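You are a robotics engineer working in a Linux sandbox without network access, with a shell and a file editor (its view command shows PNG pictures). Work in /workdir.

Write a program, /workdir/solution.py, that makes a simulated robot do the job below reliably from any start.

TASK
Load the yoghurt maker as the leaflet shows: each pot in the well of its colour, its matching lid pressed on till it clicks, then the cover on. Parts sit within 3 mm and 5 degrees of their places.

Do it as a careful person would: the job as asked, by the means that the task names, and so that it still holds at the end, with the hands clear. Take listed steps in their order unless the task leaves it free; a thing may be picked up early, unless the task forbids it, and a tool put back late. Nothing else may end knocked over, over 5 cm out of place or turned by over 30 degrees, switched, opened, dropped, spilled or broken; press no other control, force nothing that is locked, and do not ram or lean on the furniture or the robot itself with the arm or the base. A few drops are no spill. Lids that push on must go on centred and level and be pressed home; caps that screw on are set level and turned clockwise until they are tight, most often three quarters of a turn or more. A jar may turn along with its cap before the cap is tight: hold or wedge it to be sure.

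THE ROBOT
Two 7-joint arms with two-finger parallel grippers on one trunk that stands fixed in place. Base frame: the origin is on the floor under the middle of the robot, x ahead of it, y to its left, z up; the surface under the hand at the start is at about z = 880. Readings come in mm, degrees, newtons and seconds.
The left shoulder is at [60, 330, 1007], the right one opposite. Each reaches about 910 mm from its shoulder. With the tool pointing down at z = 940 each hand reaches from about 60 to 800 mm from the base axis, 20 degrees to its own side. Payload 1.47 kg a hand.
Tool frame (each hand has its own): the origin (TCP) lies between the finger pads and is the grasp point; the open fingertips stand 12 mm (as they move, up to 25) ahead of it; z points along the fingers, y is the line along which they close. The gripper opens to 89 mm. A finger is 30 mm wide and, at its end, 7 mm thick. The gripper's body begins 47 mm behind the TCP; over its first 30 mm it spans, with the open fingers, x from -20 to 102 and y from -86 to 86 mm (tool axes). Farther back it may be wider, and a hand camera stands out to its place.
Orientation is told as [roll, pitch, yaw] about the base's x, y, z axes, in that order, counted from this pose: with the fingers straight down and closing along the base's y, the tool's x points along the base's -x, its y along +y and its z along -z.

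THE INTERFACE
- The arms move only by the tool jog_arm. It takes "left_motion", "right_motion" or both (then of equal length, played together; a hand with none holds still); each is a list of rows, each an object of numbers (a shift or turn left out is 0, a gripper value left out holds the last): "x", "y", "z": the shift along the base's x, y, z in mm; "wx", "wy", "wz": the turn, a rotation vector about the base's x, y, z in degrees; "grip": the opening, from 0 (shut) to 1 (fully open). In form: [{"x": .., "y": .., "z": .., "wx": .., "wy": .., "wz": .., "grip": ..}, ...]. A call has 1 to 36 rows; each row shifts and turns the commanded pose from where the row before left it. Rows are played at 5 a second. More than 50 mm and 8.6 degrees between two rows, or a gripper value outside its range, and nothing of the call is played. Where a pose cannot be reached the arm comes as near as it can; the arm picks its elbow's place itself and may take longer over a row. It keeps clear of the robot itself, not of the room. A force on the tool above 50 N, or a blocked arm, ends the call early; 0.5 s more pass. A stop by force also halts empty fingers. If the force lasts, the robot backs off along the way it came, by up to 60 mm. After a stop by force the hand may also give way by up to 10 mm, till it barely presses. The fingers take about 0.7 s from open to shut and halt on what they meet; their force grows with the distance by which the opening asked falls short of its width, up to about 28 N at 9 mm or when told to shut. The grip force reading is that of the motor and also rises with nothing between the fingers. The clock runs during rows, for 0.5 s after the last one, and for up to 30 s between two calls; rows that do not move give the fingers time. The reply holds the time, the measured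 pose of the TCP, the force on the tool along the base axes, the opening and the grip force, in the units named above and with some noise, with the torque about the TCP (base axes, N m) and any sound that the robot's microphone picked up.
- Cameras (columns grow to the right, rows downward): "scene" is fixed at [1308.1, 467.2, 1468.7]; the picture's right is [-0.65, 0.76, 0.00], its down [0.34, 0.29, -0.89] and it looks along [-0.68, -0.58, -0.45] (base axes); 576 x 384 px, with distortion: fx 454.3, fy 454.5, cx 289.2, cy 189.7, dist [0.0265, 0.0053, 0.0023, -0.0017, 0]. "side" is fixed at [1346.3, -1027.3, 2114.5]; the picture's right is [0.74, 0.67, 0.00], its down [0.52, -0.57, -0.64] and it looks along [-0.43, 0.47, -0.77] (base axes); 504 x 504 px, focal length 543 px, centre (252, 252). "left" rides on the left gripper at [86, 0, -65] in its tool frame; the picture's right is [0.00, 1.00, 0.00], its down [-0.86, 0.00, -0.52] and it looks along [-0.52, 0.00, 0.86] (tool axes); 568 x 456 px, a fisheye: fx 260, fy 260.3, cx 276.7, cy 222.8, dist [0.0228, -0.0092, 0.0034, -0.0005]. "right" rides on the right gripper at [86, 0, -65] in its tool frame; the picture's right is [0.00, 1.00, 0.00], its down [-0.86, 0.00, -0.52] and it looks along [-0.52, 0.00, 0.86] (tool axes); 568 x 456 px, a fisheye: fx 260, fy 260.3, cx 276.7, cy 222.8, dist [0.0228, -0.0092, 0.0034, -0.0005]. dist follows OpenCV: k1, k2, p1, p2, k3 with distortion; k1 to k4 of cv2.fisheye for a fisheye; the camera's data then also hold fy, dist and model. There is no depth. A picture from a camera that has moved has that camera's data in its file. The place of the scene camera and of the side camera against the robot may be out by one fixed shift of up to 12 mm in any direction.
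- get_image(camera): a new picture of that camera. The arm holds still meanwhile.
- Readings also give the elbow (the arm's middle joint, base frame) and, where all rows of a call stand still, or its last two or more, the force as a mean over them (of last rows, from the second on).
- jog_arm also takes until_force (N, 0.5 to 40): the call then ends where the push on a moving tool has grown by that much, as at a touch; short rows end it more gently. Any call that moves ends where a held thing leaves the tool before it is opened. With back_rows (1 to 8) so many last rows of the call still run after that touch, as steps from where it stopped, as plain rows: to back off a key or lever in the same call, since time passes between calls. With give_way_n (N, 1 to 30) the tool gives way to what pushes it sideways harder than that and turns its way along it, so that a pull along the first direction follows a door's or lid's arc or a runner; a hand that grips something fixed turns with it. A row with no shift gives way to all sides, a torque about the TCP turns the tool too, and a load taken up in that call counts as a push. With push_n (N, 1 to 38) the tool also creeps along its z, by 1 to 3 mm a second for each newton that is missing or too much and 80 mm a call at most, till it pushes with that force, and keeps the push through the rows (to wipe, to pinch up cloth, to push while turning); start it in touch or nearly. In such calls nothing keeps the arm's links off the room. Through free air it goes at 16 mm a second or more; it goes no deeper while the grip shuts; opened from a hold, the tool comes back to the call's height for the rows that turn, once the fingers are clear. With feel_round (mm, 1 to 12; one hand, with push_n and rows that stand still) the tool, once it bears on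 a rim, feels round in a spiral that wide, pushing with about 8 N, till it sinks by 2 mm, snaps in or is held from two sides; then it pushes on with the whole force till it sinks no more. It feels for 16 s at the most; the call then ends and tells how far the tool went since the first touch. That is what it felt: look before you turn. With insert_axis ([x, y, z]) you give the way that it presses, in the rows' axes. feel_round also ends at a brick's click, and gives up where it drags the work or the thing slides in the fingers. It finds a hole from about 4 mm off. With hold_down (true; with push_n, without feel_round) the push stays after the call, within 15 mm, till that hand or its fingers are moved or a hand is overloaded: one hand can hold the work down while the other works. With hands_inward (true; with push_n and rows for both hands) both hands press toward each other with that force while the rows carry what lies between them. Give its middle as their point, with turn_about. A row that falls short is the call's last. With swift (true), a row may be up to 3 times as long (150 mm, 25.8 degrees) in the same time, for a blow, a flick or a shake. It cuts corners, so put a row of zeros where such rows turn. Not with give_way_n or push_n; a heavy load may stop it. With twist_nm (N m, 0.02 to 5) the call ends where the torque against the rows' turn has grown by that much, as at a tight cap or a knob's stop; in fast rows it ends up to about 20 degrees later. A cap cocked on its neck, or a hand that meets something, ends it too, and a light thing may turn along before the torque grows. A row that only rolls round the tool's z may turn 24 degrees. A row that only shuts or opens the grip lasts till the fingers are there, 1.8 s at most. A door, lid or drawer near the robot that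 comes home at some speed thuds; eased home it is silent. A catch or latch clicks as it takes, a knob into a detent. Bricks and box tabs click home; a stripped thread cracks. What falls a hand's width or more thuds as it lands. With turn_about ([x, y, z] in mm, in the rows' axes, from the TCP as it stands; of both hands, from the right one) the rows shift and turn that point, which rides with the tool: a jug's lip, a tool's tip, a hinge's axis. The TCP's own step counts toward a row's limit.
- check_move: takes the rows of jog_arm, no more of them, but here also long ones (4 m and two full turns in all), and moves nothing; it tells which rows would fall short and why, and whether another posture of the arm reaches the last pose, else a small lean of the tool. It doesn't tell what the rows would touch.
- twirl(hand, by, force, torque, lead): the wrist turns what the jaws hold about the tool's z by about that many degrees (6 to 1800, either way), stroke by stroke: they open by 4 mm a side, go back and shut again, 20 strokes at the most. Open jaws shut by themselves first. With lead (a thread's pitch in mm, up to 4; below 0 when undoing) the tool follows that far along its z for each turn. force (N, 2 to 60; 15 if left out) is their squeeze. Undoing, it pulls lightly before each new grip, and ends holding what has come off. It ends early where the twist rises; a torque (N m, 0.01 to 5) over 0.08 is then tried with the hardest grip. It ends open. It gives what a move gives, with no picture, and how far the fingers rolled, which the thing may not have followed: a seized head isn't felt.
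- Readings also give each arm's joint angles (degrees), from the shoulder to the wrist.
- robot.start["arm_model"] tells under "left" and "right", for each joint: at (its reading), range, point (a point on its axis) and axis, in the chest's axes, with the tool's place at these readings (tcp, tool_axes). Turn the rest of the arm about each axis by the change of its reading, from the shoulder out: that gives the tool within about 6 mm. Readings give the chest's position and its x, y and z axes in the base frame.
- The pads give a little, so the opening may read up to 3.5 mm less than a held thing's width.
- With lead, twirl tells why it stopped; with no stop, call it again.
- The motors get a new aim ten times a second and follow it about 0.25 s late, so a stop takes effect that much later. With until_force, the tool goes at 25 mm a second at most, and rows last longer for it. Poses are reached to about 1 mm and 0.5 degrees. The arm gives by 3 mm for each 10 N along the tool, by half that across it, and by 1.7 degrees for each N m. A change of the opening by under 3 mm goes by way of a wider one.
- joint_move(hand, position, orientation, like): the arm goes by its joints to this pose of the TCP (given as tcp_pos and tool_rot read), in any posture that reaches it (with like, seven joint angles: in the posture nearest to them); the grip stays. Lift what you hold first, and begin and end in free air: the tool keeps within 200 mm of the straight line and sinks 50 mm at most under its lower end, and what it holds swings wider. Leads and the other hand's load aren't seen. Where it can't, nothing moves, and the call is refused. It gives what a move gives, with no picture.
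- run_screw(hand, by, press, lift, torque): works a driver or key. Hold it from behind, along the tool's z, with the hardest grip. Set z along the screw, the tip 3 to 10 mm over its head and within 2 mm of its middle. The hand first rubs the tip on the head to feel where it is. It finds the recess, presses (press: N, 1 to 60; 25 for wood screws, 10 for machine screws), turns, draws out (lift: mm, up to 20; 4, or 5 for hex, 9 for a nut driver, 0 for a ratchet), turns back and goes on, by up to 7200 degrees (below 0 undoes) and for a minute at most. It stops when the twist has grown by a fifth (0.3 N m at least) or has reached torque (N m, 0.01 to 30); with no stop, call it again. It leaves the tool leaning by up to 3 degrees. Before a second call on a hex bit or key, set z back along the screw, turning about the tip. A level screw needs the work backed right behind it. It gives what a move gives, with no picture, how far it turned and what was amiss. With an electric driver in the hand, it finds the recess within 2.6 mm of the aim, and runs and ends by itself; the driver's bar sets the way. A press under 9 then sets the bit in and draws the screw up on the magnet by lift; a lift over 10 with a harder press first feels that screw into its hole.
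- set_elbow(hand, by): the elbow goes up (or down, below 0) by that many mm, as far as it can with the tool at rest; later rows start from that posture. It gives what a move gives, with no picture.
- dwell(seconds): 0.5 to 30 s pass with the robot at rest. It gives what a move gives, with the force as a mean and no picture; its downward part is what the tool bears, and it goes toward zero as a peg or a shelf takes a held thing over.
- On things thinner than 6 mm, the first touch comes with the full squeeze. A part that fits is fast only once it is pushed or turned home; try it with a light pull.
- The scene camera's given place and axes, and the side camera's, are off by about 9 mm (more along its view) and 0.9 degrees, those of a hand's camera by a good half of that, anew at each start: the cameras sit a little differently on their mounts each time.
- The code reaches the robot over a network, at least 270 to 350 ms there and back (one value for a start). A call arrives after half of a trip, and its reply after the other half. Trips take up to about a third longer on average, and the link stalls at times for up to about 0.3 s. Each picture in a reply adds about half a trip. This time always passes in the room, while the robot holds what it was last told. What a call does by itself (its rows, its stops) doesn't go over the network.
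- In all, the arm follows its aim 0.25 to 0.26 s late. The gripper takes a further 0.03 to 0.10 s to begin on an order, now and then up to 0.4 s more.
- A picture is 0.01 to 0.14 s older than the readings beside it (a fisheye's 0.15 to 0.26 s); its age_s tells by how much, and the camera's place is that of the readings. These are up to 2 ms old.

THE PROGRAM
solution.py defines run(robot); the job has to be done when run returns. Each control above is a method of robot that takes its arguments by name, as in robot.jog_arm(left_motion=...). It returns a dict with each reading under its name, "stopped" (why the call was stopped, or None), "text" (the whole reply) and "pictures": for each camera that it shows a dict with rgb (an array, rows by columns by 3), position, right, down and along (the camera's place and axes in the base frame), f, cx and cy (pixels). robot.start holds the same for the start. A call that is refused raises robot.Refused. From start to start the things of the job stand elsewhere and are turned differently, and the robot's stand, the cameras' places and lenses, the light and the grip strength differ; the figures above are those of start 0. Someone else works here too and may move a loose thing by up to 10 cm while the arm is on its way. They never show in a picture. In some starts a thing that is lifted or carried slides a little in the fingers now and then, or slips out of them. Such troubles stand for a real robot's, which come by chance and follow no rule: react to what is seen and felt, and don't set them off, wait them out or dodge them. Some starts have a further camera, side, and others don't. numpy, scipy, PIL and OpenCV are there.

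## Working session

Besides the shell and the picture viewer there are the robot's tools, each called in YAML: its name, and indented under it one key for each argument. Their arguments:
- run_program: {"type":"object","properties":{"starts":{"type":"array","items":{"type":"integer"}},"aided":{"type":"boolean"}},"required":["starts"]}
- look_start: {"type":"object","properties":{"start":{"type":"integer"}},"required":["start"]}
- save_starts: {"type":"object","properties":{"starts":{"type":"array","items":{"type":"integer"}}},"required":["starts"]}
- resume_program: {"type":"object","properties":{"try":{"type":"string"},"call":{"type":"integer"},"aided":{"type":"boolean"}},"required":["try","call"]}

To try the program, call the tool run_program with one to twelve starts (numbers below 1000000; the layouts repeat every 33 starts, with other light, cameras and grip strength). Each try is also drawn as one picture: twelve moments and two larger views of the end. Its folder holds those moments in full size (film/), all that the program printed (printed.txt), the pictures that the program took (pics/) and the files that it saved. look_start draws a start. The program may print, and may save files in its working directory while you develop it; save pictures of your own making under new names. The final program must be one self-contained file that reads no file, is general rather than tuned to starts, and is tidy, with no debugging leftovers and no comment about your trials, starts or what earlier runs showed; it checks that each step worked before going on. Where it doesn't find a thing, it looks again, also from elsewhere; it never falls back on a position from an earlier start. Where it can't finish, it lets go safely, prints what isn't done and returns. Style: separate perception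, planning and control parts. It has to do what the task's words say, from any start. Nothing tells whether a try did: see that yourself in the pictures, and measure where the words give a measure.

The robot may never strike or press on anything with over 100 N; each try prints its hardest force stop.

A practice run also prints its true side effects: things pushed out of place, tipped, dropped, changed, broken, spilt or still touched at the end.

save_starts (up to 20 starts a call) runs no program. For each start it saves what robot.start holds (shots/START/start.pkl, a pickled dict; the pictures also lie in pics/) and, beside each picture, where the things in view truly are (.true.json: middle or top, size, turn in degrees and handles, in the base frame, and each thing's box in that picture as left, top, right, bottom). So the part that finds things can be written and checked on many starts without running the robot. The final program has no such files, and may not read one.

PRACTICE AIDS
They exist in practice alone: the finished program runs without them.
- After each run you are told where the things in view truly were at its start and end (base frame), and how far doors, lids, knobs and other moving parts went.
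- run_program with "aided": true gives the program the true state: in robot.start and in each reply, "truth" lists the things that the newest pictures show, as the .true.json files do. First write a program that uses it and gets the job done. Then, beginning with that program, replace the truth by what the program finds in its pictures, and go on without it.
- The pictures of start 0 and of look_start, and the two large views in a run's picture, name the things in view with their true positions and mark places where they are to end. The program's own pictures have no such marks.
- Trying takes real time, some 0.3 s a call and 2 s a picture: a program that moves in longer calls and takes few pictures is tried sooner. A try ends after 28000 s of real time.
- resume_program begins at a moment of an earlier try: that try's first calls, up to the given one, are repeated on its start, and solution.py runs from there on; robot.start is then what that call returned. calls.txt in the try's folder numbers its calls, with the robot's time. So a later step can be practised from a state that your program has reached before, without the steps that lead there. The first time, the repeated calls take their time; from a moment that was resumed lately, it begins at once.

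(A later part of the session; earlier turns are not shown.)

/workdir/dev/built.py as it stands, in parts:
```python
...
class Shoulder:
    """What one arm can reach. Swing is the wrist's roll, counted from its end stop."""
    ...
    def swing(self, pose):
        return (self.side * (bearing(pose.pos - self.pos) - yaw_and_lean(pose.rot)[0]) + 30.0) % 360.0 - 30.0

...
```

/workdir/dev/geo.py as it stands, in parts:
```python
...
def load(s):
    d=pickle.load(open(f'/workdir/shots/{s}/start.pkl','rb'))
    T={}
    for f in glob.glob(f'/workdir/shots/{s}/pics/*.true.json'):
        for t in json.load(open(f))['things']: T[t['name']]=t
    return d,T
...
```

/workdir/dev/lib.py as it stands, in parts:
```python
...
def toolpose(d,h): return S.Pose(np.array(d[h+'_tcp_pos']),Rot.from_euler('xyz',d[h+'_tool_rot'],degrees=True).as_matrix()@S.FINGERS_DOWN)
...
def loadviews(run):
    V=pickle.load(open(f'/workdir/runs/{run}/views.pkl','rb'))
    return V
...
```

```bash
cd /workdir && cat runs/004_start0/printed.txt | cut -c1-420 | head -70; cat runs/007_start3/printed.txt | cut -c1-250; cat dev/geo.py
```

```text
1.6 right [640.0, -182.9, 1051.1] [0.0, 0.1, -0.2] F [-0.1, 0.6, 0.7] T [0.02, 0.06, -0.01] gap 88.7 0.1 J [153.6, -45.6, -104.9, 65.9, -44.0, 96.9, -143.6] None [] ["right joints allow a turn about the tool's z of: [330.0, -30.0]"]
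pic right ['stopped', 'text', 'taken', 'pictures']
3.4 right [665.0, -185.5, 988.7] [0.0, 0.0, -0.1] F [0.6, 0.3, -0.1] T [0.0, 0.03, -0.01] gap 88.7 0.0 J [154.1, -51.1, -107.3, 68.5, -48.0, 90.8, -143.2] None [] ["right joints allow a turn about the tool's z of: [330.0, -30.0]"]
pic right 
5.9 right [632.1, -211.8, 1030.3] [0.1, -0.2, -44.6] F [0.2, 0.0, -0.4] T [0.0, 0.01, 0.0] gap 88.7 0.0 J [145.8, -40.1, -108.1, 76.4, -38.0, 89.0, -102.1] None [] ["right joints allow a turn about the tool's z of: [290.0, -80.0]"]
pic right 
8.4 right [603.4, -223.8, 1030.0] [-0.1, -0.1, -90.2] F [0.4, 0.4, 0.4] T [0.0, -0.02, -0.02] gap 88.7 0.1 J [139.5, -29.9, -111.2, 86.3, -27.9, 82.9, -60.7] None [] ["right joints allow a turn about the tool's z of: [250.0, -130.0]"]
pic right 
11.0 right [574.4, -212.6, 1029.9] [0.2, 0.0, -135.2] F [-0.1, 0.6, 0.9] T [0.0, -0.02, -0.04] gap 88.7 0.1 J [138.7, -18.6, -116.4, 94.4, -17.2, 77.6, -19.9] None [] ["right joints allow a turn about the tool's z of: [200.0, -180.0]"]
pic right 
13.7 right [562.3, -184.1, 1030.8] [-0.3, 0.2, -179.7] F [0.2, 0.3, -1.6] T [0.01, 0.01, 0.01] gap 88.7 0.0 J [144.9, -14.7, -121.9, 95.9, -12.6, 76.2, 24.8] None [] ["right joints allow a turn about the tool's z of: [150.0, -230.0]"]
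pic right 
15.6 right [603.9, -183.1, 1101.4] [-0.1, 0.0, 179.9] F [0.4, 0.2, 0.3] T [-0.02, 0.01, -0.01] gap 88.7 0.1 J [158.2, -27.0, -125.8, 69.4, -21.6, 93.7, 27.8] None [] ["right joints allow a turn about the tool's z of: [150.0, -220.0]"]
pic right 
19.3 right [602.5, -185.0, 1097.4] [0.2, 0.2, -89.9] F [0.9, -0.4, 0.4] T [-0.02, 0.02, -0.01] gap 88.7 0.1 J [149.4, -33.5, -108.9, 70.7, -31.7, 95.8, -56.8] None [] ["right joints allow a turn about the tool's z of: [240.0, -130.0]"]
pic right 
23.1 right [602.4, -184.2, 1130.7] [0.2, -0.1, 0.0] F [0.2, 0.4, 0.1] T [0.03, 0.01, -0.02] gap 88.7 0.1 J [152.6, -42.6, -95.8, 60.0, -44.9, 107.8, -142.4] None [] ["right joints allow a turn about the tool's z of: [330.0, -40.0]"]
pic right 
25.1 right [601.9, -183.8, 1001.9] [-0.3, 0.0, -0.2] F [-0.1, 0.2, 1.4] T [-0.04, 0.0, -0.01] gap 0.1 22.8 J [139.6, -46.7, -95.2, 86.6, -46.8, 88.8, -136.2] None [] ["right joints allow a turn about the tool's z of: [330.0, -40.0]"]
26.1 right [601.5, -183.5, 1001.4] [-0.3, 0.0, -0.2] F [0.4, -0.4, -0.1] T [-0.01, 0.03, 0.01] gap 0.1 22.3 J [139.4, -46.7, -95.1, 86.9, -46.7, 88.6, -136.2] None [] ["right joints allow a turn about the tool's z of: [330.0, -40.0]"]
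29.4 right [602.5, -183.7, 948.3] [-0.3, 0.0, -0.2] F [-0.5, 0.2, 0.4] T [-0.02, 0.04, 0.01] gap 0.1 22.7 J [138.4, -49.9, -97.5, 92.8, -50.1, 82.7, -134.1] stopped in row 12 (right hand): the force on the tool changed by as much as was asked; the commanded pose now lies on the row's line, as far along as the tool got [] ["right joints allow a turn about the tool's z of: [330.0, -50.0]", "stopped in row 12 (right han
30.8 right [602.6, -183.6, 948.3] [-0.3, 0.0, -0.2] F [-0.1, 0.0, 0.1] T [0.0, 0.0, -0.04] gap 0.1 22.3 J [138.4, -49.9, -97.5, 92.8, -50.1, 82.7, -134.1] None [] ["right joints allow a turn about the tool's z of: [330.0, -50.0]"]
32.0 right [602.7, -182.5, 1008.3] [-0.1, -0.2, -0.1] F [0.3, -0.2, -0.4] T [0.0, 0.01, 0.03] gap 0.1 22.7 J [139.9, -46.8, -94.7, 85.7, -46.9, 89.5, -136.4] None [] ["right joints allow a turn about the tool's z of: [330.0, -40.0]"]
33.3 right [664.3, -151.0, 961.9] [0.0, 0.2, 0.0] F [0.5, 0.1, -0.1] T [-0.03, 0.02, 0.0] gap 0.1 22.8 J [157.3, -55.6, -105.4, 68.6, -52.5, 90.3, -138.8] None [] ["right joints allow a turn about the tool's z of: [320.0, -40.0]"]
35.8 right [663.5, -151.1, 928.4] [-0.1, 0.0, 0.0] F [0.6, 0.0, 0.0] T [0.0, 0.01, -0.02] gap 0.1 22.3 J [155.3, -57.4, -105.8, 73.4, -54.3, 86.2, -137.2] stopped in row 9 (right hand): the force on the tool changed by as much as was asked; the commanded pose now lies on the row's line, as far along as the tool got [] ["right joints allow a turn about the tool's z of: [320.0, -40.0]", "stopped in row 9 (right hand): 
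37.3 right [662.9, -152.2, 928.4] [-0.1, 0.0, 0.0] F [0.1, -0.1, 0.6] T [-0.04, 0.01, 0.0] gap 0.1 22.9 J [155.0, -57.3, -105.7, 73.7, -54.3, 86.2, -137.2] None [] ["right joints allow a turn about the tool's z of: [320.0, -40.0]"]
38.7 right [665.0, -153.3, 1019.1] [0.0, 0.0, -0.1] F [0.3, -0.6, -0.3] T [0.04, 0.06, 0.02] gap 0.1 22.8 J [161.6, -53.5, -104.3, 58.6, -51.9, 98.1, -141.6] None [] ["right joints allow a turn about the tool's z of: [320.0, -30.0]"]
41.0 right [398.7, -248.3, 997.4] [0.0, -0.2, 0.0] F [0.0, 0.0, 0.3] T [-0.02, -0.06, 0.01] gap 0.1 22.4 J [90.6, -55.7, -54.9, 132.4, -42.8, 88.2, -126.5] None [] ["right joints allow a turn about the tool's z of: [340.0, -80.0]"]
42.2 right [400.0, -249.4, 931.0] [-0.2, 0.1, 0.0] F [0.7, 0.2, 0.0] T [0.01, -0.01, 0.0] gap 0.1 22.8 J [90.7, -56.3, -63.0, 139.7, -48.9, 79.9, -125.2] None [] ["right joints allow a turn about the tool's z of: [340.0, -60.0]"]
44.6 right [399.6, -250.2, 904.2] [-0.1, 0.0, 0.0] F [0.7, 0.0, 0.5] T [-0.02, -0.04, 0.01] gap 0.1 22.6 J [90.6, -55.8, -66.7, 142.4, -51.7, 75.9, -124.7] stopped in row 8 (right hand): the force on the tool changed by as much as was asked; the commanded pose now lies on the row's line, as far along as the tool got [] ["right joints allow a turn about the tool's z of: [340.0, -60.0]", "stopped in row 8 (right hand):
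46.0 right [399.6, -250.2, 904.2] [-0.1, 0.0, 0.0] F [0.5, 0.2, -0.1] T [-0.01, 0.02, 0.01] gap 0.1 22.6 J [90.6, -55.8, -66.7, 142.4, -51.7, 75.9, -124.7] None [] ["right joints allow a turn about the tool's z of: [340.0, -60.0]"]
47.4 right [400.8, -248.2, 994.5] [0.0, -0.1, 0.0] F [-0.4, 0.0, -0.2] T [0.0, 0.0, 0.04] gap 0.1 22.7 J [90.6, -55.1, -55.6, 132.4, -42.6, 87.4, -127.0] None [] ["right joints allow a turn about the tool's z of: [340.0, -70.0]"]
small steps
48.5 right [402.7, -248.3, 994.3] [-0.1, 0.0, 0.0] F [1.2, 0.1, -0.2] T [-0.01, -0.02, 0.06] gap 0.1 22.3 J [90.8, -54.8, -55.9, 132.1, -42.7, 87.4, -127.1] None [] ["right joints allow a turn about the tool's z of: [340.0, -70.0]"]
49.5 right [403.0, -249.2, 994.0] [-0.1, 0.0, 0.0] F [0.3, -0.3, -0.6] T [0.0, 0.05, -0.03] gap 0.1 23.3 J [90.8, -54.8, -56.0, 132.0, -42.7, 87.4, -127.2] None [] ["right joints allow a turn about the tool's z of: [340.0, -70.0]"]
50.6 right [402.9, -249.2, 994.0] [-0.1, 0.0, 0.0] F [-0.2, 0.1, -0.4] T [-0.03, -0.03, 0.01] gap 0.1 22.5 J [90.8, -54.8, -56.0, 132.0, -42.7, 87.4, -127.2] None [] ["right joints allow a turn about the tool's z of: [340.0, -70.0]"]
51.6 right [404.5, -249.1, 994.2] [-0.1, 0.0, 0.0] F [0.0, -0.3, -0.1] T [-0.02, -0.04, 0.04] gap 0.1 23.2 J [90.9, -54.7, -56.2, 131.8, -42.8, 87.4, -127.4] None [] ["right joints allow a turn about the tool's z of: [340.0, -70.0]"]
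52.7 right [402.8, -249.0, 993.9] [-0.1, 0.0, 0.0] F [0.1, -0.1, -0.2] T [0.0, -0.02, 0.02] gap 0.1 22.4 J [90.8, -54.8, -56.0, 132.0, -42.7, 87.4, -127.3] None [] ["right joints allow a turn about the tool's z of: [340.0, -70.0]"]
53.7 right [402.6, -249.8, 994.1] [-0.1, 0.0, 0.0] F [0.1, 0.3, -0.1] T [-0.01, 0.06, 0.02] gap 0.1 22.5 J [90.6, -54.9, -55.8, 132.2, -42.7, 87.5, -127.3] None [] ["right joints allow a turn about the tool's z of: [340.0, -70.0]"]
54.8 right [400.5, -249.8, 994.3] [-0.1, 0.0, 0.0] F [-0.1, -1.0, 0.5] T [0.02, 0.0, 0.02] gap 0.1 23.3 J [90.4, -55.0, -55.6, 132.4, -42.6, 87.5, -127.2] None [] ["right joints allow a turn about the tool's z of: [340.0, -70.0]"]
55.8 right [399.4, -249.4, 994.0] [-0.1, 0.0, 0.0] F [0.4, -0.5, -0.3] T [-0.03, 0.02, 0.01] gap 0.1 22.7 J [90.2, -55.2, -55.4, 132.6, -42.5, 87.6, -127.1] None [] ["right joints allow a turn about the tool's z of: [340.0, -70.0]"]
56.8 right [400.8, -249.6, 994.0] [-0.1, 0.0, 0.0] F [-0.9, 0.4, -0.3] T [0.03, 0.0, 0.01] gap 0.1 22.9 J [90.4, -55.0, -55.6, 132.4, -42.6, 87.5, -127.2] None [] ["right joints allow a turn about the tool's z of: [340.0, -70.0]"]
57.9 right [400.7, -249.6, 993.9] [-0.1, 0.0, 0.0] F [0.0, -0.1, 0.4] T [0.02, 0.0, -0.03] gap 0.1 22.4 J [90.4, -55.0, -55.6, 132.4, -42.6, 87.5, -127.2] None [] ["right joints allow a turn about the tool's z of: [340.0, -70.0]"]
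58.9 right [400.8, -249.6, 993.9] [-0.1, 0.0, 0.0] F [-0.2, -0.3, 0.7] T [0.03, 0.02, -0.03] gap 0.1 22.7 J [90.4, -55.0, -55.6, 132.4, -42.6, 87.5, -127.2] None [] ["right joints allow a turn about the tool's z of: [340.0, -70.0]"]
60.0 right [402.3, -249.7, 994.1] [-0.1, 0.0, 0.0] F [-0.4, -0.1, 0.3] T [0.0, 0.0, 0.01] gap 0.1 22.4 J [90.5, -54.9, -55.8, 132.1, -42.6, 87.4, -127.3] None [] ["right joints allow a turn about the tool's z of: [340.0, -70.0]"]
61.4 right [402.2, -249.7, 994.0] [-0.1, 0.0, 0.0] F [-0.5, 0.1, -0.1] T [0.03, -0.03, 0.0] gap 0.1 22.6 J [90.5, -54.9, -55.8, 132.2, -42.6, 87.4, -127.3] None [] ["right joints allow a turn about the tool's z of: [340.0, -70.0]"]
63.4 right [402.3, -169.4, 993.4] [-0.1, 0.0, 0.0] F [-0.5, 0.0, -1.1] T [0.01, -0.02, -0.03] gap 0.1 23.0 J [102.2, -46.1, -59.3, 128.4, -38.8, 81.9, -120.6] None [] ["right joints allow a turn about the tool's z of: [330.0, -80.0]"]
65.4 right [401.6, -168.4, 993.7] [-0.1, 0.0, 0.0] F [0.3, -0.1, -0.1] T [-0.01, 0.0, 0.02] gap 0.1 22.5 J [102.3, -46.1, -59.2, 128.5, -38.7, 81.9, -120.5] None [] ["right joints allow a turn about the tool's z of: [330.0, -80.0]"]
66.8 right [401.9, -251.2, 993.8] [-0.1, 0.2, 0.1] F [0.3, -0.4, 0.2] T [-0.02, 0.06, 0.01] gap 0.1 22.7 J [90.5, -55.0, -55.9, 132.2, -42.6, 87.7, -127.5] None [] ["right joints allow a turn about the tool's z of: [340.0, -70.0]"]
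68.1 right [401.8, -251.1, 993.6] [-0.2, 0.3, 0.1] F [0.5, 0.2, -0.6] T [-0.01, -0.01, -0.01] gap 0.1 22.3 J [90.5, -54.9, -56.0, 132.1, -42.6, 87.7, -127.5] None [] ["right joints allow a turn about the tool's z of: [340.0, -70.0]"]
69.3 right [402.0, -171.5, 993.3] [-0.3, 0.4, 0.0] F [0.2, 0.3, 0.2] T [0.02, 0.02, -0.01] gap 0.1 22.3 J [102.2, -46.1, -59.4, 128.4, -38.6, 82.3, -120.8] None [] ["right joints allow a turn about the tool's z of: [330.0, -80.0]"]
70.6 right [401.7, -171.7, 993.2] [-0.2, 0.3, 0.1] F [0.4, 0.2, -1.0] T [0.01, -0.01, 0.02] gap 0.1 22.5 J [102.0, -46.3, -59.2, 128.5, -38.7, 82.2, -120.9] None [] ["right joints allow a turn about the tool's z of: [330.0, -80.0]"]
71.8 right [401.5, -251.6, 992.7] [0.0, 0.2, 0.1] F [-1.0, 0.5, -0.6] T [-0.01, -0.01, 0.0] gap 0.1 22.2 J [90.5, -55.5, -56.0, 132.4, -42.9, 87.8, -127.4] None [] ["right joints allow a turn about the tool's z of: [340.0, -70.0]"]
73.1 right [401.8, -251.9, 992.9] [-0.2, 0.3, 0.1] F [0.6, -0.9, -0.2] T [-0.03, 0.04, -0.03] gap 0.1 23.0 J [90.6, -55.3, -56.0, 132.2, -42.9, 87.9, -127.4] None [] ["right joints allow a turn about the tool's z of: [340.0, -70.0]"]
75.5 right [397.0, -198.1, 1001.6] [0.1, 0.0, 60.0] F [-0.3, -0.3, 0.3] T [0.02, -0.02, -0.01] gap 88.7 0.1 J [108.6, -63.9, -57.4, 128.2, -49.5, 96.2, -173.0] None [] ["right joints allow a turn about the tool's z of: [360.0, -20.0]"]
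77.2 right [397.4, -113.6, 959.8] [-0.3, -24.8, 60.1] F [0.2, 0.3, 0.9] T [-0.01, -0.03, 0.03] gap 88.7 0.1 J [105.8, -75.6, -63.6, 145.8, -67.4, 68.3, -163.2] None [] ["right joints allow a turn about the tool's z of: [360.0, -10.0]"]
pic right 
78.9 right [367.3, -78.3, 990.3] [0.2, -25.1, 59.9] F [-1.5, -0.1, 0.6] T [0.0, 0.01, -0.01] gap 88.7 0.1 J [111.1, -72.3, -57.8, 144.7, -63.4, 69.3, -156.6] None [] ["right joints allow a turn about the tool's z of: [360.0, -20.0]"]
pic right 
82.1 right [397.4, -98.9, 1049.5] [0.2, -0.2, -0.2] F [-0.1, -0.8, -0.5] T [-0.01, 0.01, 0.02] gap 88.7 0.1 J [118.2, -42.2, -60.9, 115.4, -36.1, 88.4, -113.8] None [] ["right joints allow a turn about the tool's z of: [310.0, -80.0]"]
83.5 right [450.5, -59.3, 1100.5] [-0.2, 0.2, 0.0] F [-0.5, 0.1, 0.0] T [-0.01, -0.02, 0.02] gap 58.1 0.2 J [137.6, -33.1, -77.9, 93.1, -32.3, 94.2, -120.5] None [] ["right joints allow a turn about the tool's z of: [360.0, -70.0]"]
86.8 left [405.8, 167.3, 1140.1] [-5.8, -42.8, -72.2] F [-0.4, -0.3, -1.3] T [0.01, -0.01, -0.03] gap 88.7 0.1 J [127.4, -105.2, -33.6, 125.6, -62.6, 100.6, -175.4] stopped in row 13 (left hand): the arm was blocked; the commanded pose is now the measured one [] ['left hand out of reach, approached as far as the arm can: row 12 (row 12: joint 2, 7 at its end (1 is at the shoulder); short by 5.0 mm and 3.0 degrees)', 
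pic left 
90.5 right [451.1, -60.3, 1100.5] [-0.2, 0.0, -90.0] F [0.1, -0.4, -0.1] T [-0.02, -0.02, 0.0] gap 58.1 0.0 J [127.6, -10.6, -85.6, 95.0, -10.5, 86.0, -47.2] None [] ["right joints allow a turn about the tool's z of: [270.0, -160.0]", 'the left forearm leant on something, up to 16 N', 'stops so far: 1']
pic left 
92.1 right [450.0, -59.0, 1099.4] [-0.1, 0.0, -90.0] F [0.0, -0.4, 0.0] T [-0.01, -0.04, 0.0] gap 88.9 0.1 J [127.5, -10.5, -85.4, 95.2, -10.4, 85.8, -47.0] None [] ["right joints allow a turn about the tool's z of: [230.0, -160.0]", 'stops so far: 1']
pic left 
95.7 left [399.5, 250.3, 1199.7] [0.4, 0.1, -0.1] F [-0.4, 0.1, 0.1] T [0.01, 0.01, 0.01] gap 88.7 0.1 J [118.3, -55.4, -43.5, 92.2, -44.0, 125.5, -119.0] None [] ["left joints allow a turn about the tool's z of: [80.0, -340.0]", 'stops so far: 1']
97.8 left [450.8, 329.5, 1200.4] [-0.2, -19.9, 9.6] F [0.3, -1.1, -0.5] T [0.0, 0.03, -0.01] gap 88.7 0.0 J [106.5, -65.4, -36.1, 105.3, -63.3, 118.1, -120.7] None [] ["left joints allow a turn about the tool's z of: [60.0, -330.0]", 'stops so far: 1']
pic left 
survey l 2.1 [3.5 0.  0.3] off [ 85.5   0.2 -65.4] J [-61.0, -42.0, 39.0, 113.0, 26.0, 102.0, 175.0] el [6.0, 169.0, 1251.0] None False
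survey r 4.8 [ 1.   0.2 -1.5] off [ 86.9   0.5 -66. ] J [52.0, -41.0, -39.0, 113.0, -25.0, 100.0, -127.0] el [-14.0, -478.0, 1251.0] None False
survey r 7.7 [ 0.5 -0.7 -0.7] off [ 86.3   0.3 -66. ] J [77.0, -23.0, -34.0, 106.0, -12.0, 93.0, -143.0] el [72.0, -407.0, 1295.0] None False
survey r 10.2 [ 0.3 -1.4 -0.2] off [ 86.5   0.6 -65.9] J [60.0, 22.0, -46.0, 65.0, 17.0, 98.0, -165.0] el [165.0, -222.0, 1265.0] None False
maker [ 659.9 -334.2  880.5] 0.53 6.6
calib r 20.1 [-1.1  0.1 -1.6] off [ 86.4   0.5 -66. ] J [48.0, 20.0, -59.0, 86.0, 18.0, 83.0, -172.0] el [178.0, -267.0, 1272.0] None False
calib r 24.4 [ 0.5 -1.1 -0.8] off [ 87.3  -0.3 -65.3] J [48.0, 18.0, -76.0, 90.0, 38.0, 88.0, -99.0] el [169.0, -287.0, 1281.0] None False
calib r 27.2 [ 0.9 -1.5  0.4] off [ 86.4  -0.5 -66.3] J [46.0, 45.0, -70.0, 56.0, 23.0, 106.0, -80.0] el [248.0, -204.0, 1204.0] None False
calib r 31.5 [ 0.8 -0.9  0.6] off [ 85.9  -0.9 -65.9] J [58.0, 43.0, -90.0, 83.0, 44.0, 95.0, -7.0] el [211.0, -189.0, 1220.0] None False
still r 33.2 [ 0.9 -1.   0.5] off [ 85.8  -0.8 -66.1] J [58.0, 43.0, -90.0, 83.0, 44.0, 95.0, -8.0] el [214.0, -190.0, 1218.0] None False
still r 35.0 [ 0.9 -1.   0.5] off [ 85.8  -0.8 -66.1] J [58.0, 43.0, -90.0, 83.0, 44.0, 95.0, -8.0] el [214.0, -190.0, 1218.0] None False
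still r 36.8 [ 0.9 -1.   0.5] off [ 85.8  -0.8 -66.1] J [58.0, 43.0, -90.0, 83.0, 44.0, 95.0, -8.0] el [214.0, -190.0, 1218.0] None False
survey l 44.6 [-0.9 -0.1  0.8] off [ 85.6   0.2 -64.7] J [-104.0, -42.0, 76.0, 80.0, 43.0, 107.0, 175.0] el [155.0, 162.0, 1231.0] None False
survey l 47.4 [-1.1  0.  -0.8] off [ 85.9   0.2 -65.3] J [-108.0, -54.0, 74.0, 60.0, 63.0, 119.0, 175.0] el [181.0, 128.0, 1188.0] None False
survey l 49.9 [-1.4  0.2 -1.5] off [ 85.8   0.5 -64.8] J [-89.0, -58.0, 75.0, 64.0, 65.0, 115.0, 170.0] el [106.0, 85.0, 1171.0] None False
survey l 51.6 [0. 0. 0.] off [ 86.1  -0.4 -64.6] J [-97.0, -73.0, 52.0, 63.0, 91.0, 131.0, 175.0] el [135.0, 64.0, 1123.0] None True
survey l 54.0 [-0.9 -0.8 -0.1] off [ 85.2  -0.2 -64.9] J [-90.0, -78.0, 39.0, 91.0, 70.0, 140.0, 149.0] el [90.0, 53.0, 1110.0] None False
import numpy as np, cv2, pickle, json, glob
from scipy.spatial.transform import Rotation as Rot
class Cam:
    def __init__(s,p):
        s.rgb=p.get('rgb'); s.pos=np.array(p['position'],float)
        R=np.array([p['right'],p['down'],p['along']],float).T
        u,_,vt=np.linalg.svd(R); s.R=u@vt
        s.f=np.array([p['f'],p.get('fy',p['f'])]); s.c=np.array([p['cx'],p['cy']])
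        s.model=p.get('model'); s.dist=np.array(p.get('dist',[0]*5),float)
    def project(s,P):
        q=(np.asarray(P,float)-s.pos)@s.R
        if s.model=='fisheye':
            r=np.hypot(q[...,0],q[...,1]); t=np.arctan2(r,q[...,2]); k=s.dist; t2=t*t
            d=t*(1+t2*(k[0]+t2*(k[1]+t2*(k[2]+t2*k[3]))))
            return q[...,:2]*(d/np.maximum(r,1e-9))[...,None]*s.f+s.c
        x=q[...,0]/q[...,2]; y=q[...,1]/q[...,2]; r2=x*x+y*y; k=s.dist
        g=1+r2*(k[0]+r2*(k[1]+r2*k[4]))
        return np.stack([x*g+2*k[2]*x*y+k[3]*(r2+2*x*x), y*g+k[2]*(r2+2*y*y)+2*k[3]*x*y],-1)*s.f+s.c
    def ray(s,uv):
        n=(np.asarray(uv,float)-s.c)/s.f
        if s.model=='fisheye':
            d=np.linalg.norm(n,axis=-1); t=d.copy(); k=s.dist
            for _ in range(10):
                t2=t*t; t=d/(1+t2*(k[0]+t2*(k[1]+t2*(k[2]+t2*k[3]))))
            q=np.concatenate([n*(np.sin(t)/np.maximum(d,1e-9))[...,None],np.cos(t)[...,None]],-1)
        else:
            x,y=n[...,0].copy(),n[...,1].copy(); k=s.dist
            for _ in range(10):
                r2=x*x+y*y; g=1+r2*(k[0]+r2*(k[1]+r2*k[4]))
                x,y=(n[...,0]-2*k[2]*x*y-k[3]*(r2+2*x*x))/g,(n[...,1]-k[2]*(r2+2*y*y)-2*k[3]*x*y)/g
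            q=np.stack([x,y,np.ones_like(x)],-1); q/=np.linalg.norm(q,axis=-1,keepdims=True)
        return q@s.R.T
    def hit(s,uv,z):
        r=s.ray(uv); return s.pos+r*((z-s.pos[2])/r[...,2])[...,None]
def load(s):
    d=pickle.load(open(f'/workdir/shots/{s}/start.pkl','rb'))
    T={}
    for f in glob.glob(f'/workdir/shots/{s}/pics/*.true.json'):
        for t in json.load(open(f))['things']: T[t['name']]=t
    return d,T
def loadpic(path):
    p=json.load(open(path[:-4]+'.json')); p['rgb']=cv2.imread(path)[:,:,::-1].copy(); return p
def ortho(cam,z,x0,x1,y0,y1,res=1.0):
    xs=np.arange(x1,x0,-res); ys=np.arange(y1,y0,-res)
    X,Y=np.meshgrid(xs,ys,indexing='ij')
    uv=cam.project(np.stack([X,Y,np.full_like(X,z)],-1)).astype(np.float32)
    return cv2.remap(cam.rgb,uv[...,0],uv[...,1],cv2.INTER_CUBIC)
import copy
def corr(c,m):
    k=copy.copy(c); k.pos=c.pos+c.R@np.array(m[:3]); k.R=c.R@Rot.from_rotvec(m[3:6],degrees=True).as_matrix(); return k
def planeview(cam,o,ex,ey,w,h,res):
    u,v=np.meshgrid(np.arange(-w,w,res),np.arange(h[1],h[0],-res))
    uv=cam.project(np.array(o)+u[...,None]*np.array(ex)+v[...,None]*np.array(ey)).astype(np.float32)
    return cv2.remap(cam.rgb,uv[...,0],uv[...,1],cv2.INTER_CUBIC)
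```

```bash
cd /workdir && df -h . | tail -1; free -g | head -2; ls runs/007_start3/pics runs/007_start3/film; head -12 runs/007_start3/calls.txt | cut -c1-200; cat runs/007_start3/pics/$(ls runs/007_start3/pics | grep json | tail -1); python3 - <<'E'
import sys; sys.path.insert(0,'dev')
from lib import *
V=loadviews('007_start3'); import glob
fs=sorted(glob.glob('runs/007_start3/pics/*.png')); print(len(fs),len(V))
im=cv2.imread(fs[-1])[:,:,::-1]; print(fs[-1],np.abs(im.astype(int)-V[-1]['picture']['rgb']).max(), {k:v for k,v in V[-1]['picture'].items() if k!='rgb'})
for s in range(33):
    d,T=load(s); o=[]
    for h in ('left','right'):
        sh=S.Shoulder(np.array(d['arm_model'][h]['point'][1])+d['chest position']); p=toolpose(d,h)
        o.append(f"{p.pos.round()} sw{sh.swing(p):5.0f} J7 {d[h+'_joint angles'][6]:6.0f} el {np.round(d[h+'_elbow'])}")
    print(s,*o)
E
```

```text
/dev/vda        252G  1.8G   80G   3% /
               total        used        free      shared  buff/cache   available
Mem:               3           0           3           0           0           3
runs/007_start3/film:
00_0s.png
01_5s.png
02_5s.png
03_11s.png
04_20s.png
05_27s.png
06_27s.png
07_33s.png
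08_43s.png
09_50s.png
10_50s.png
11_55s.png

runs/007_start3/pics:
000_left.json
000_left.png
000_right.json
000_right.png
000_scene.json
000_scene.png
000_side.json
000_side.png
002_left.json
002_left.png
004_right.json
004_right.png
007_right.json
007_right.png
009_right.json
009_right.png
013_right.json
013_right.png
015_right.json
015_right.png
018_right.json
018_right.png
020_right.json
020_right.png
023_right.json
023_right.png
025_right.json
025_right.png
027_right.json
027_right.png
031_left.json
031_left.png
033_left.json
033_left.png
036_left.json
036_left.png
038_left.json
038_left.png
040_left.json
040_left.png
1 2.1 s jog_arm
2 2.5 s get_image
3 4.8 s jog_arm
4 5.1 s get_image
5 7.7 s jog_arm
6 8.0 s get_image
7 10.2 s jog_arm
8 10.5 s get_image
9 20.1 s jog_arm
10 20.4 s get_image
11 24.4 s jog_arm
12 24.6 s get_image
{"position": [297.2, 81.8, 1205.1], "right": [0.2641, 0.9645, 0.0003], "down": [0.8286, -0.227, 0.5118], "along": [0.4937, -0.1349, -0.8591], "f": 260.0, "cx": 276.7, "cy": 222.8, "fy": 260.3, "dist": [0.0228, -0.0092, 0.0034, -0.0005], "model": "fisheye", "age_s": 0.247}20 18
runs/007_start3/pics/040_left.png 0 {'position': array([ 297.2,   81.8, 1205.1]), 'right': array([0.26, 0.96, 0.  ]), 'down': array([ 0.83, -0.23,  0.51]), 'along': array([ 0.49, -0.13, -0.86]), 'f': 260.0, 'cx': 276.7, 'cy': 222.8, 'fy': 260.3, 'dist': array([ 0.02, -0.01,  0.  , -0.  ]), 'model': 'fisheye', 'age_s': 0.247}
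0 [ 337.  199. 1226.] sw   25 J7   -138 el [  48.  434. 1284.] [ 550. -330. 1096.] sw    0 J7   -153 el [ 163. -473. 1247.]
1 [ 360.  594. 1203.] sw  319 J7    139 el [  64.  335. 1304.] [ 367. -137. 1238.] sw   32 J7   -143 el [  64. -357. 1300.]
2 [ 367.  137. 1229.] sw   32 J7   -144 el [  56.  354. 1303.] [ 356. -164. 1230.] sw   29 J7   -138 el [  66. -406. 1297.]
3 [ 410.  524. 1210.] sw  -29 J7    148 el [  75.  321. 1304.] [ 308. -243. 1238.] sw   19 J7   -139 el [  26. -459. 1271.]
4 [ 337.  199. 1207.] sw   25 J7   -139 el [  37.  438. 1285.] [ 364. -144. 1228.] sw   31 J7   -142 el [  56. -377. 1300.]
5 [ 342.  190. 1236.] sw   26 J7   -138 el [  53.  425. 1287.] [ 360. -154. 1177.] sw   30 J7   -139 el [  50. -407. 1292.]
6 [ 358.  160. 1147.] sw   30 J7   -142 el [  26.  407. 1294.] [ 366. -140. 1199.] sw   32 J7   -141 el [  54. -382. 1301.]
7 [ 344.  187. 1221.] sw   27 J7   -139 el [  50.  425. 1288.] [ 378. -104. 1160.] sw   35 J7   -142 el [  53. -354. 1304.]
8 [ 376.  107. 1143.] sw   35 J7   -142 el [  46.  358. 1301.] [ 338. -198. 1227.] sw   25 J7   -140 el [  41. -423. 1288.]
9 [ 359.  156. 1178.] sw   30 J7   -138 el [  50.  414. 1296.] [ 352. -170. 1213.] sw   29 J7   -138 el [  54. -413. 1290.]
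10 [ 350.  176. 1193.] sw   28 J7   -140 el [  38.  420. 1292.] [ 364. -145. 1224.] sw   31 J7   -141 el [  61. -379. 1301.]
11 [ 378.  102. 1138.] sw   36 J7   -142 el [  49.  355. 1303.] [ 358. -159. 1158.] sw   30 J7   -138 el [  43. -418. 1288.]
12 [ 355.  165. 1219.] sw   29 J7   -141 el [  49.  397. 1300.] [ 373. -118. 1172.] sw   34 J7   -142 el [  46. -366. 1302.]
13 [ 351.  173. 1163.] sw   28 J7   -137 el [  46.  436. 1287.] [ 364. -145. 1207.] sw   31 J7   -140 el [  59. -390. 1303.]
14 [ 372.  124. 1176.] sw   33 J7   -142 el [  49.  368. 1304.] [ 350. -175. 1139.] sw   28 J7   -139 el [  29. -431. 1286.]
15 [ 373.  120. 1175.] sw   34 J7   -139 el [  62.  377. 1299.] [ 364. -143. 1202.] sw   32 J7   -140 el [  58. -388. 1299.]
16 [ 369.  132. 1229.] sw   33 J7   -144 el [  56.  352. 1303.] [ 328. -214. 1150.] sw   23 J7   -136 el [  26. -479. 1261.]
17 [ 377.  106. 1164.] sw   35 J7   -144 el [  45.  348. 1302.] [ 351. -174. 1157.] sw   28 J7   -138 el [  42. -436. 1282.]
18 [ 364.  144. 1210.] sw   31 J7   -143 el [  51.  374. 1297.] [ 367. -137. 1180.] sw   32 J7   -140 el [  53. -386. 1299.]
19 [ 384.   75. 1220.] sw   38 J7   -142 el [  80.  312. 1303.] [ 316. -231. 1142.] sw   21 J7   -136 el [  15. -493. 1252.]
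20 [ 352.  170. 1228.] sw   29 J7   -138 el [  61.  411. 1294.] [ 362. -150. 1181.] sw   31 J7   -139 el [  51. -405. 1296.]
21 [ 353.  170. 1135.] sw   29 J7   -136 el [  42.  440. 1285.] [ 371. -124. 1188.] sw   33 J7   -140 el [  56. -372. 1303.]
22 [ 370.  128. 1200.] sw   33 J7   -141 el [  55.  370. 1302.] [ 360. -155. 1132.] sw   30 J7   -139 el [  39. -417. 1293.]
23 [ 322.  223. 1221.] sw   22 J7   -139 el [  28.  450. 1278.] [ 380.  -93. 1142.] sw   36 J7   -141 el [  52. -352. 1303.]
24 [ 367.  137. 1196.] sw   32 J7   -145 el [  36.  362. 1302.] [ 367. -137. 1202.] sw   32 J7   -141 el [  53. -380. 1300.]
25 [ 345.  185. 1219.] sw   27 J7   -140 el [  45.  419. 1291.] [ 363. -147. 1140.] sw   31 J7   -138 el [  44. -409. 1292.]
26 [ 368.  134. 1151.] sw   32 J7   -138 el [  52.  401. 1296.] [ 360. -153. 1232.] sw   30 J7   -141 el [  59. -382. 1302.]
27 [ 348.  181. 1132.] sw   27 J7   -138 el [  29.  447. 1282.] [ 371. -124. 1228.] sw   34 J7   -143 el [  64. -349. 1302.]
28 [ 375.  112. 1184.] sw   35 J7   -143 el [  50.  353. 1304.] [ 351. -175. 1182.] sw   28 J7   -138 el [  44. -425. 1288.]
29 [ 373.  118. 1237.] sw   34 J7   -144 el [  66.  336. 1306.] [ 340. -195. 1209.] sw   26 J7   -139 el [  42. -433. 1287.]
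30 [ 384.   78. 1160.] sw   38 J7   -142 el [  58.  331. 1307.] [ 333. -207. 1198.] sw   24 J7   -137 el [  40. -453. 1277.]
31 [ 380.   91. 1195.] sw   37 J7   -143 el [  59.  331. 1305.] [ 356. -164. 1232.] sw   29 J7   -139 el [  63. -400. 1298.]
32 [ 353.  169. 1183.] sw   29 J7   -146 el [  18.  389. 1297.] [ 343. -189. 1151.] sw   26 J7   -136 el [  38. -457. 1277.]
```

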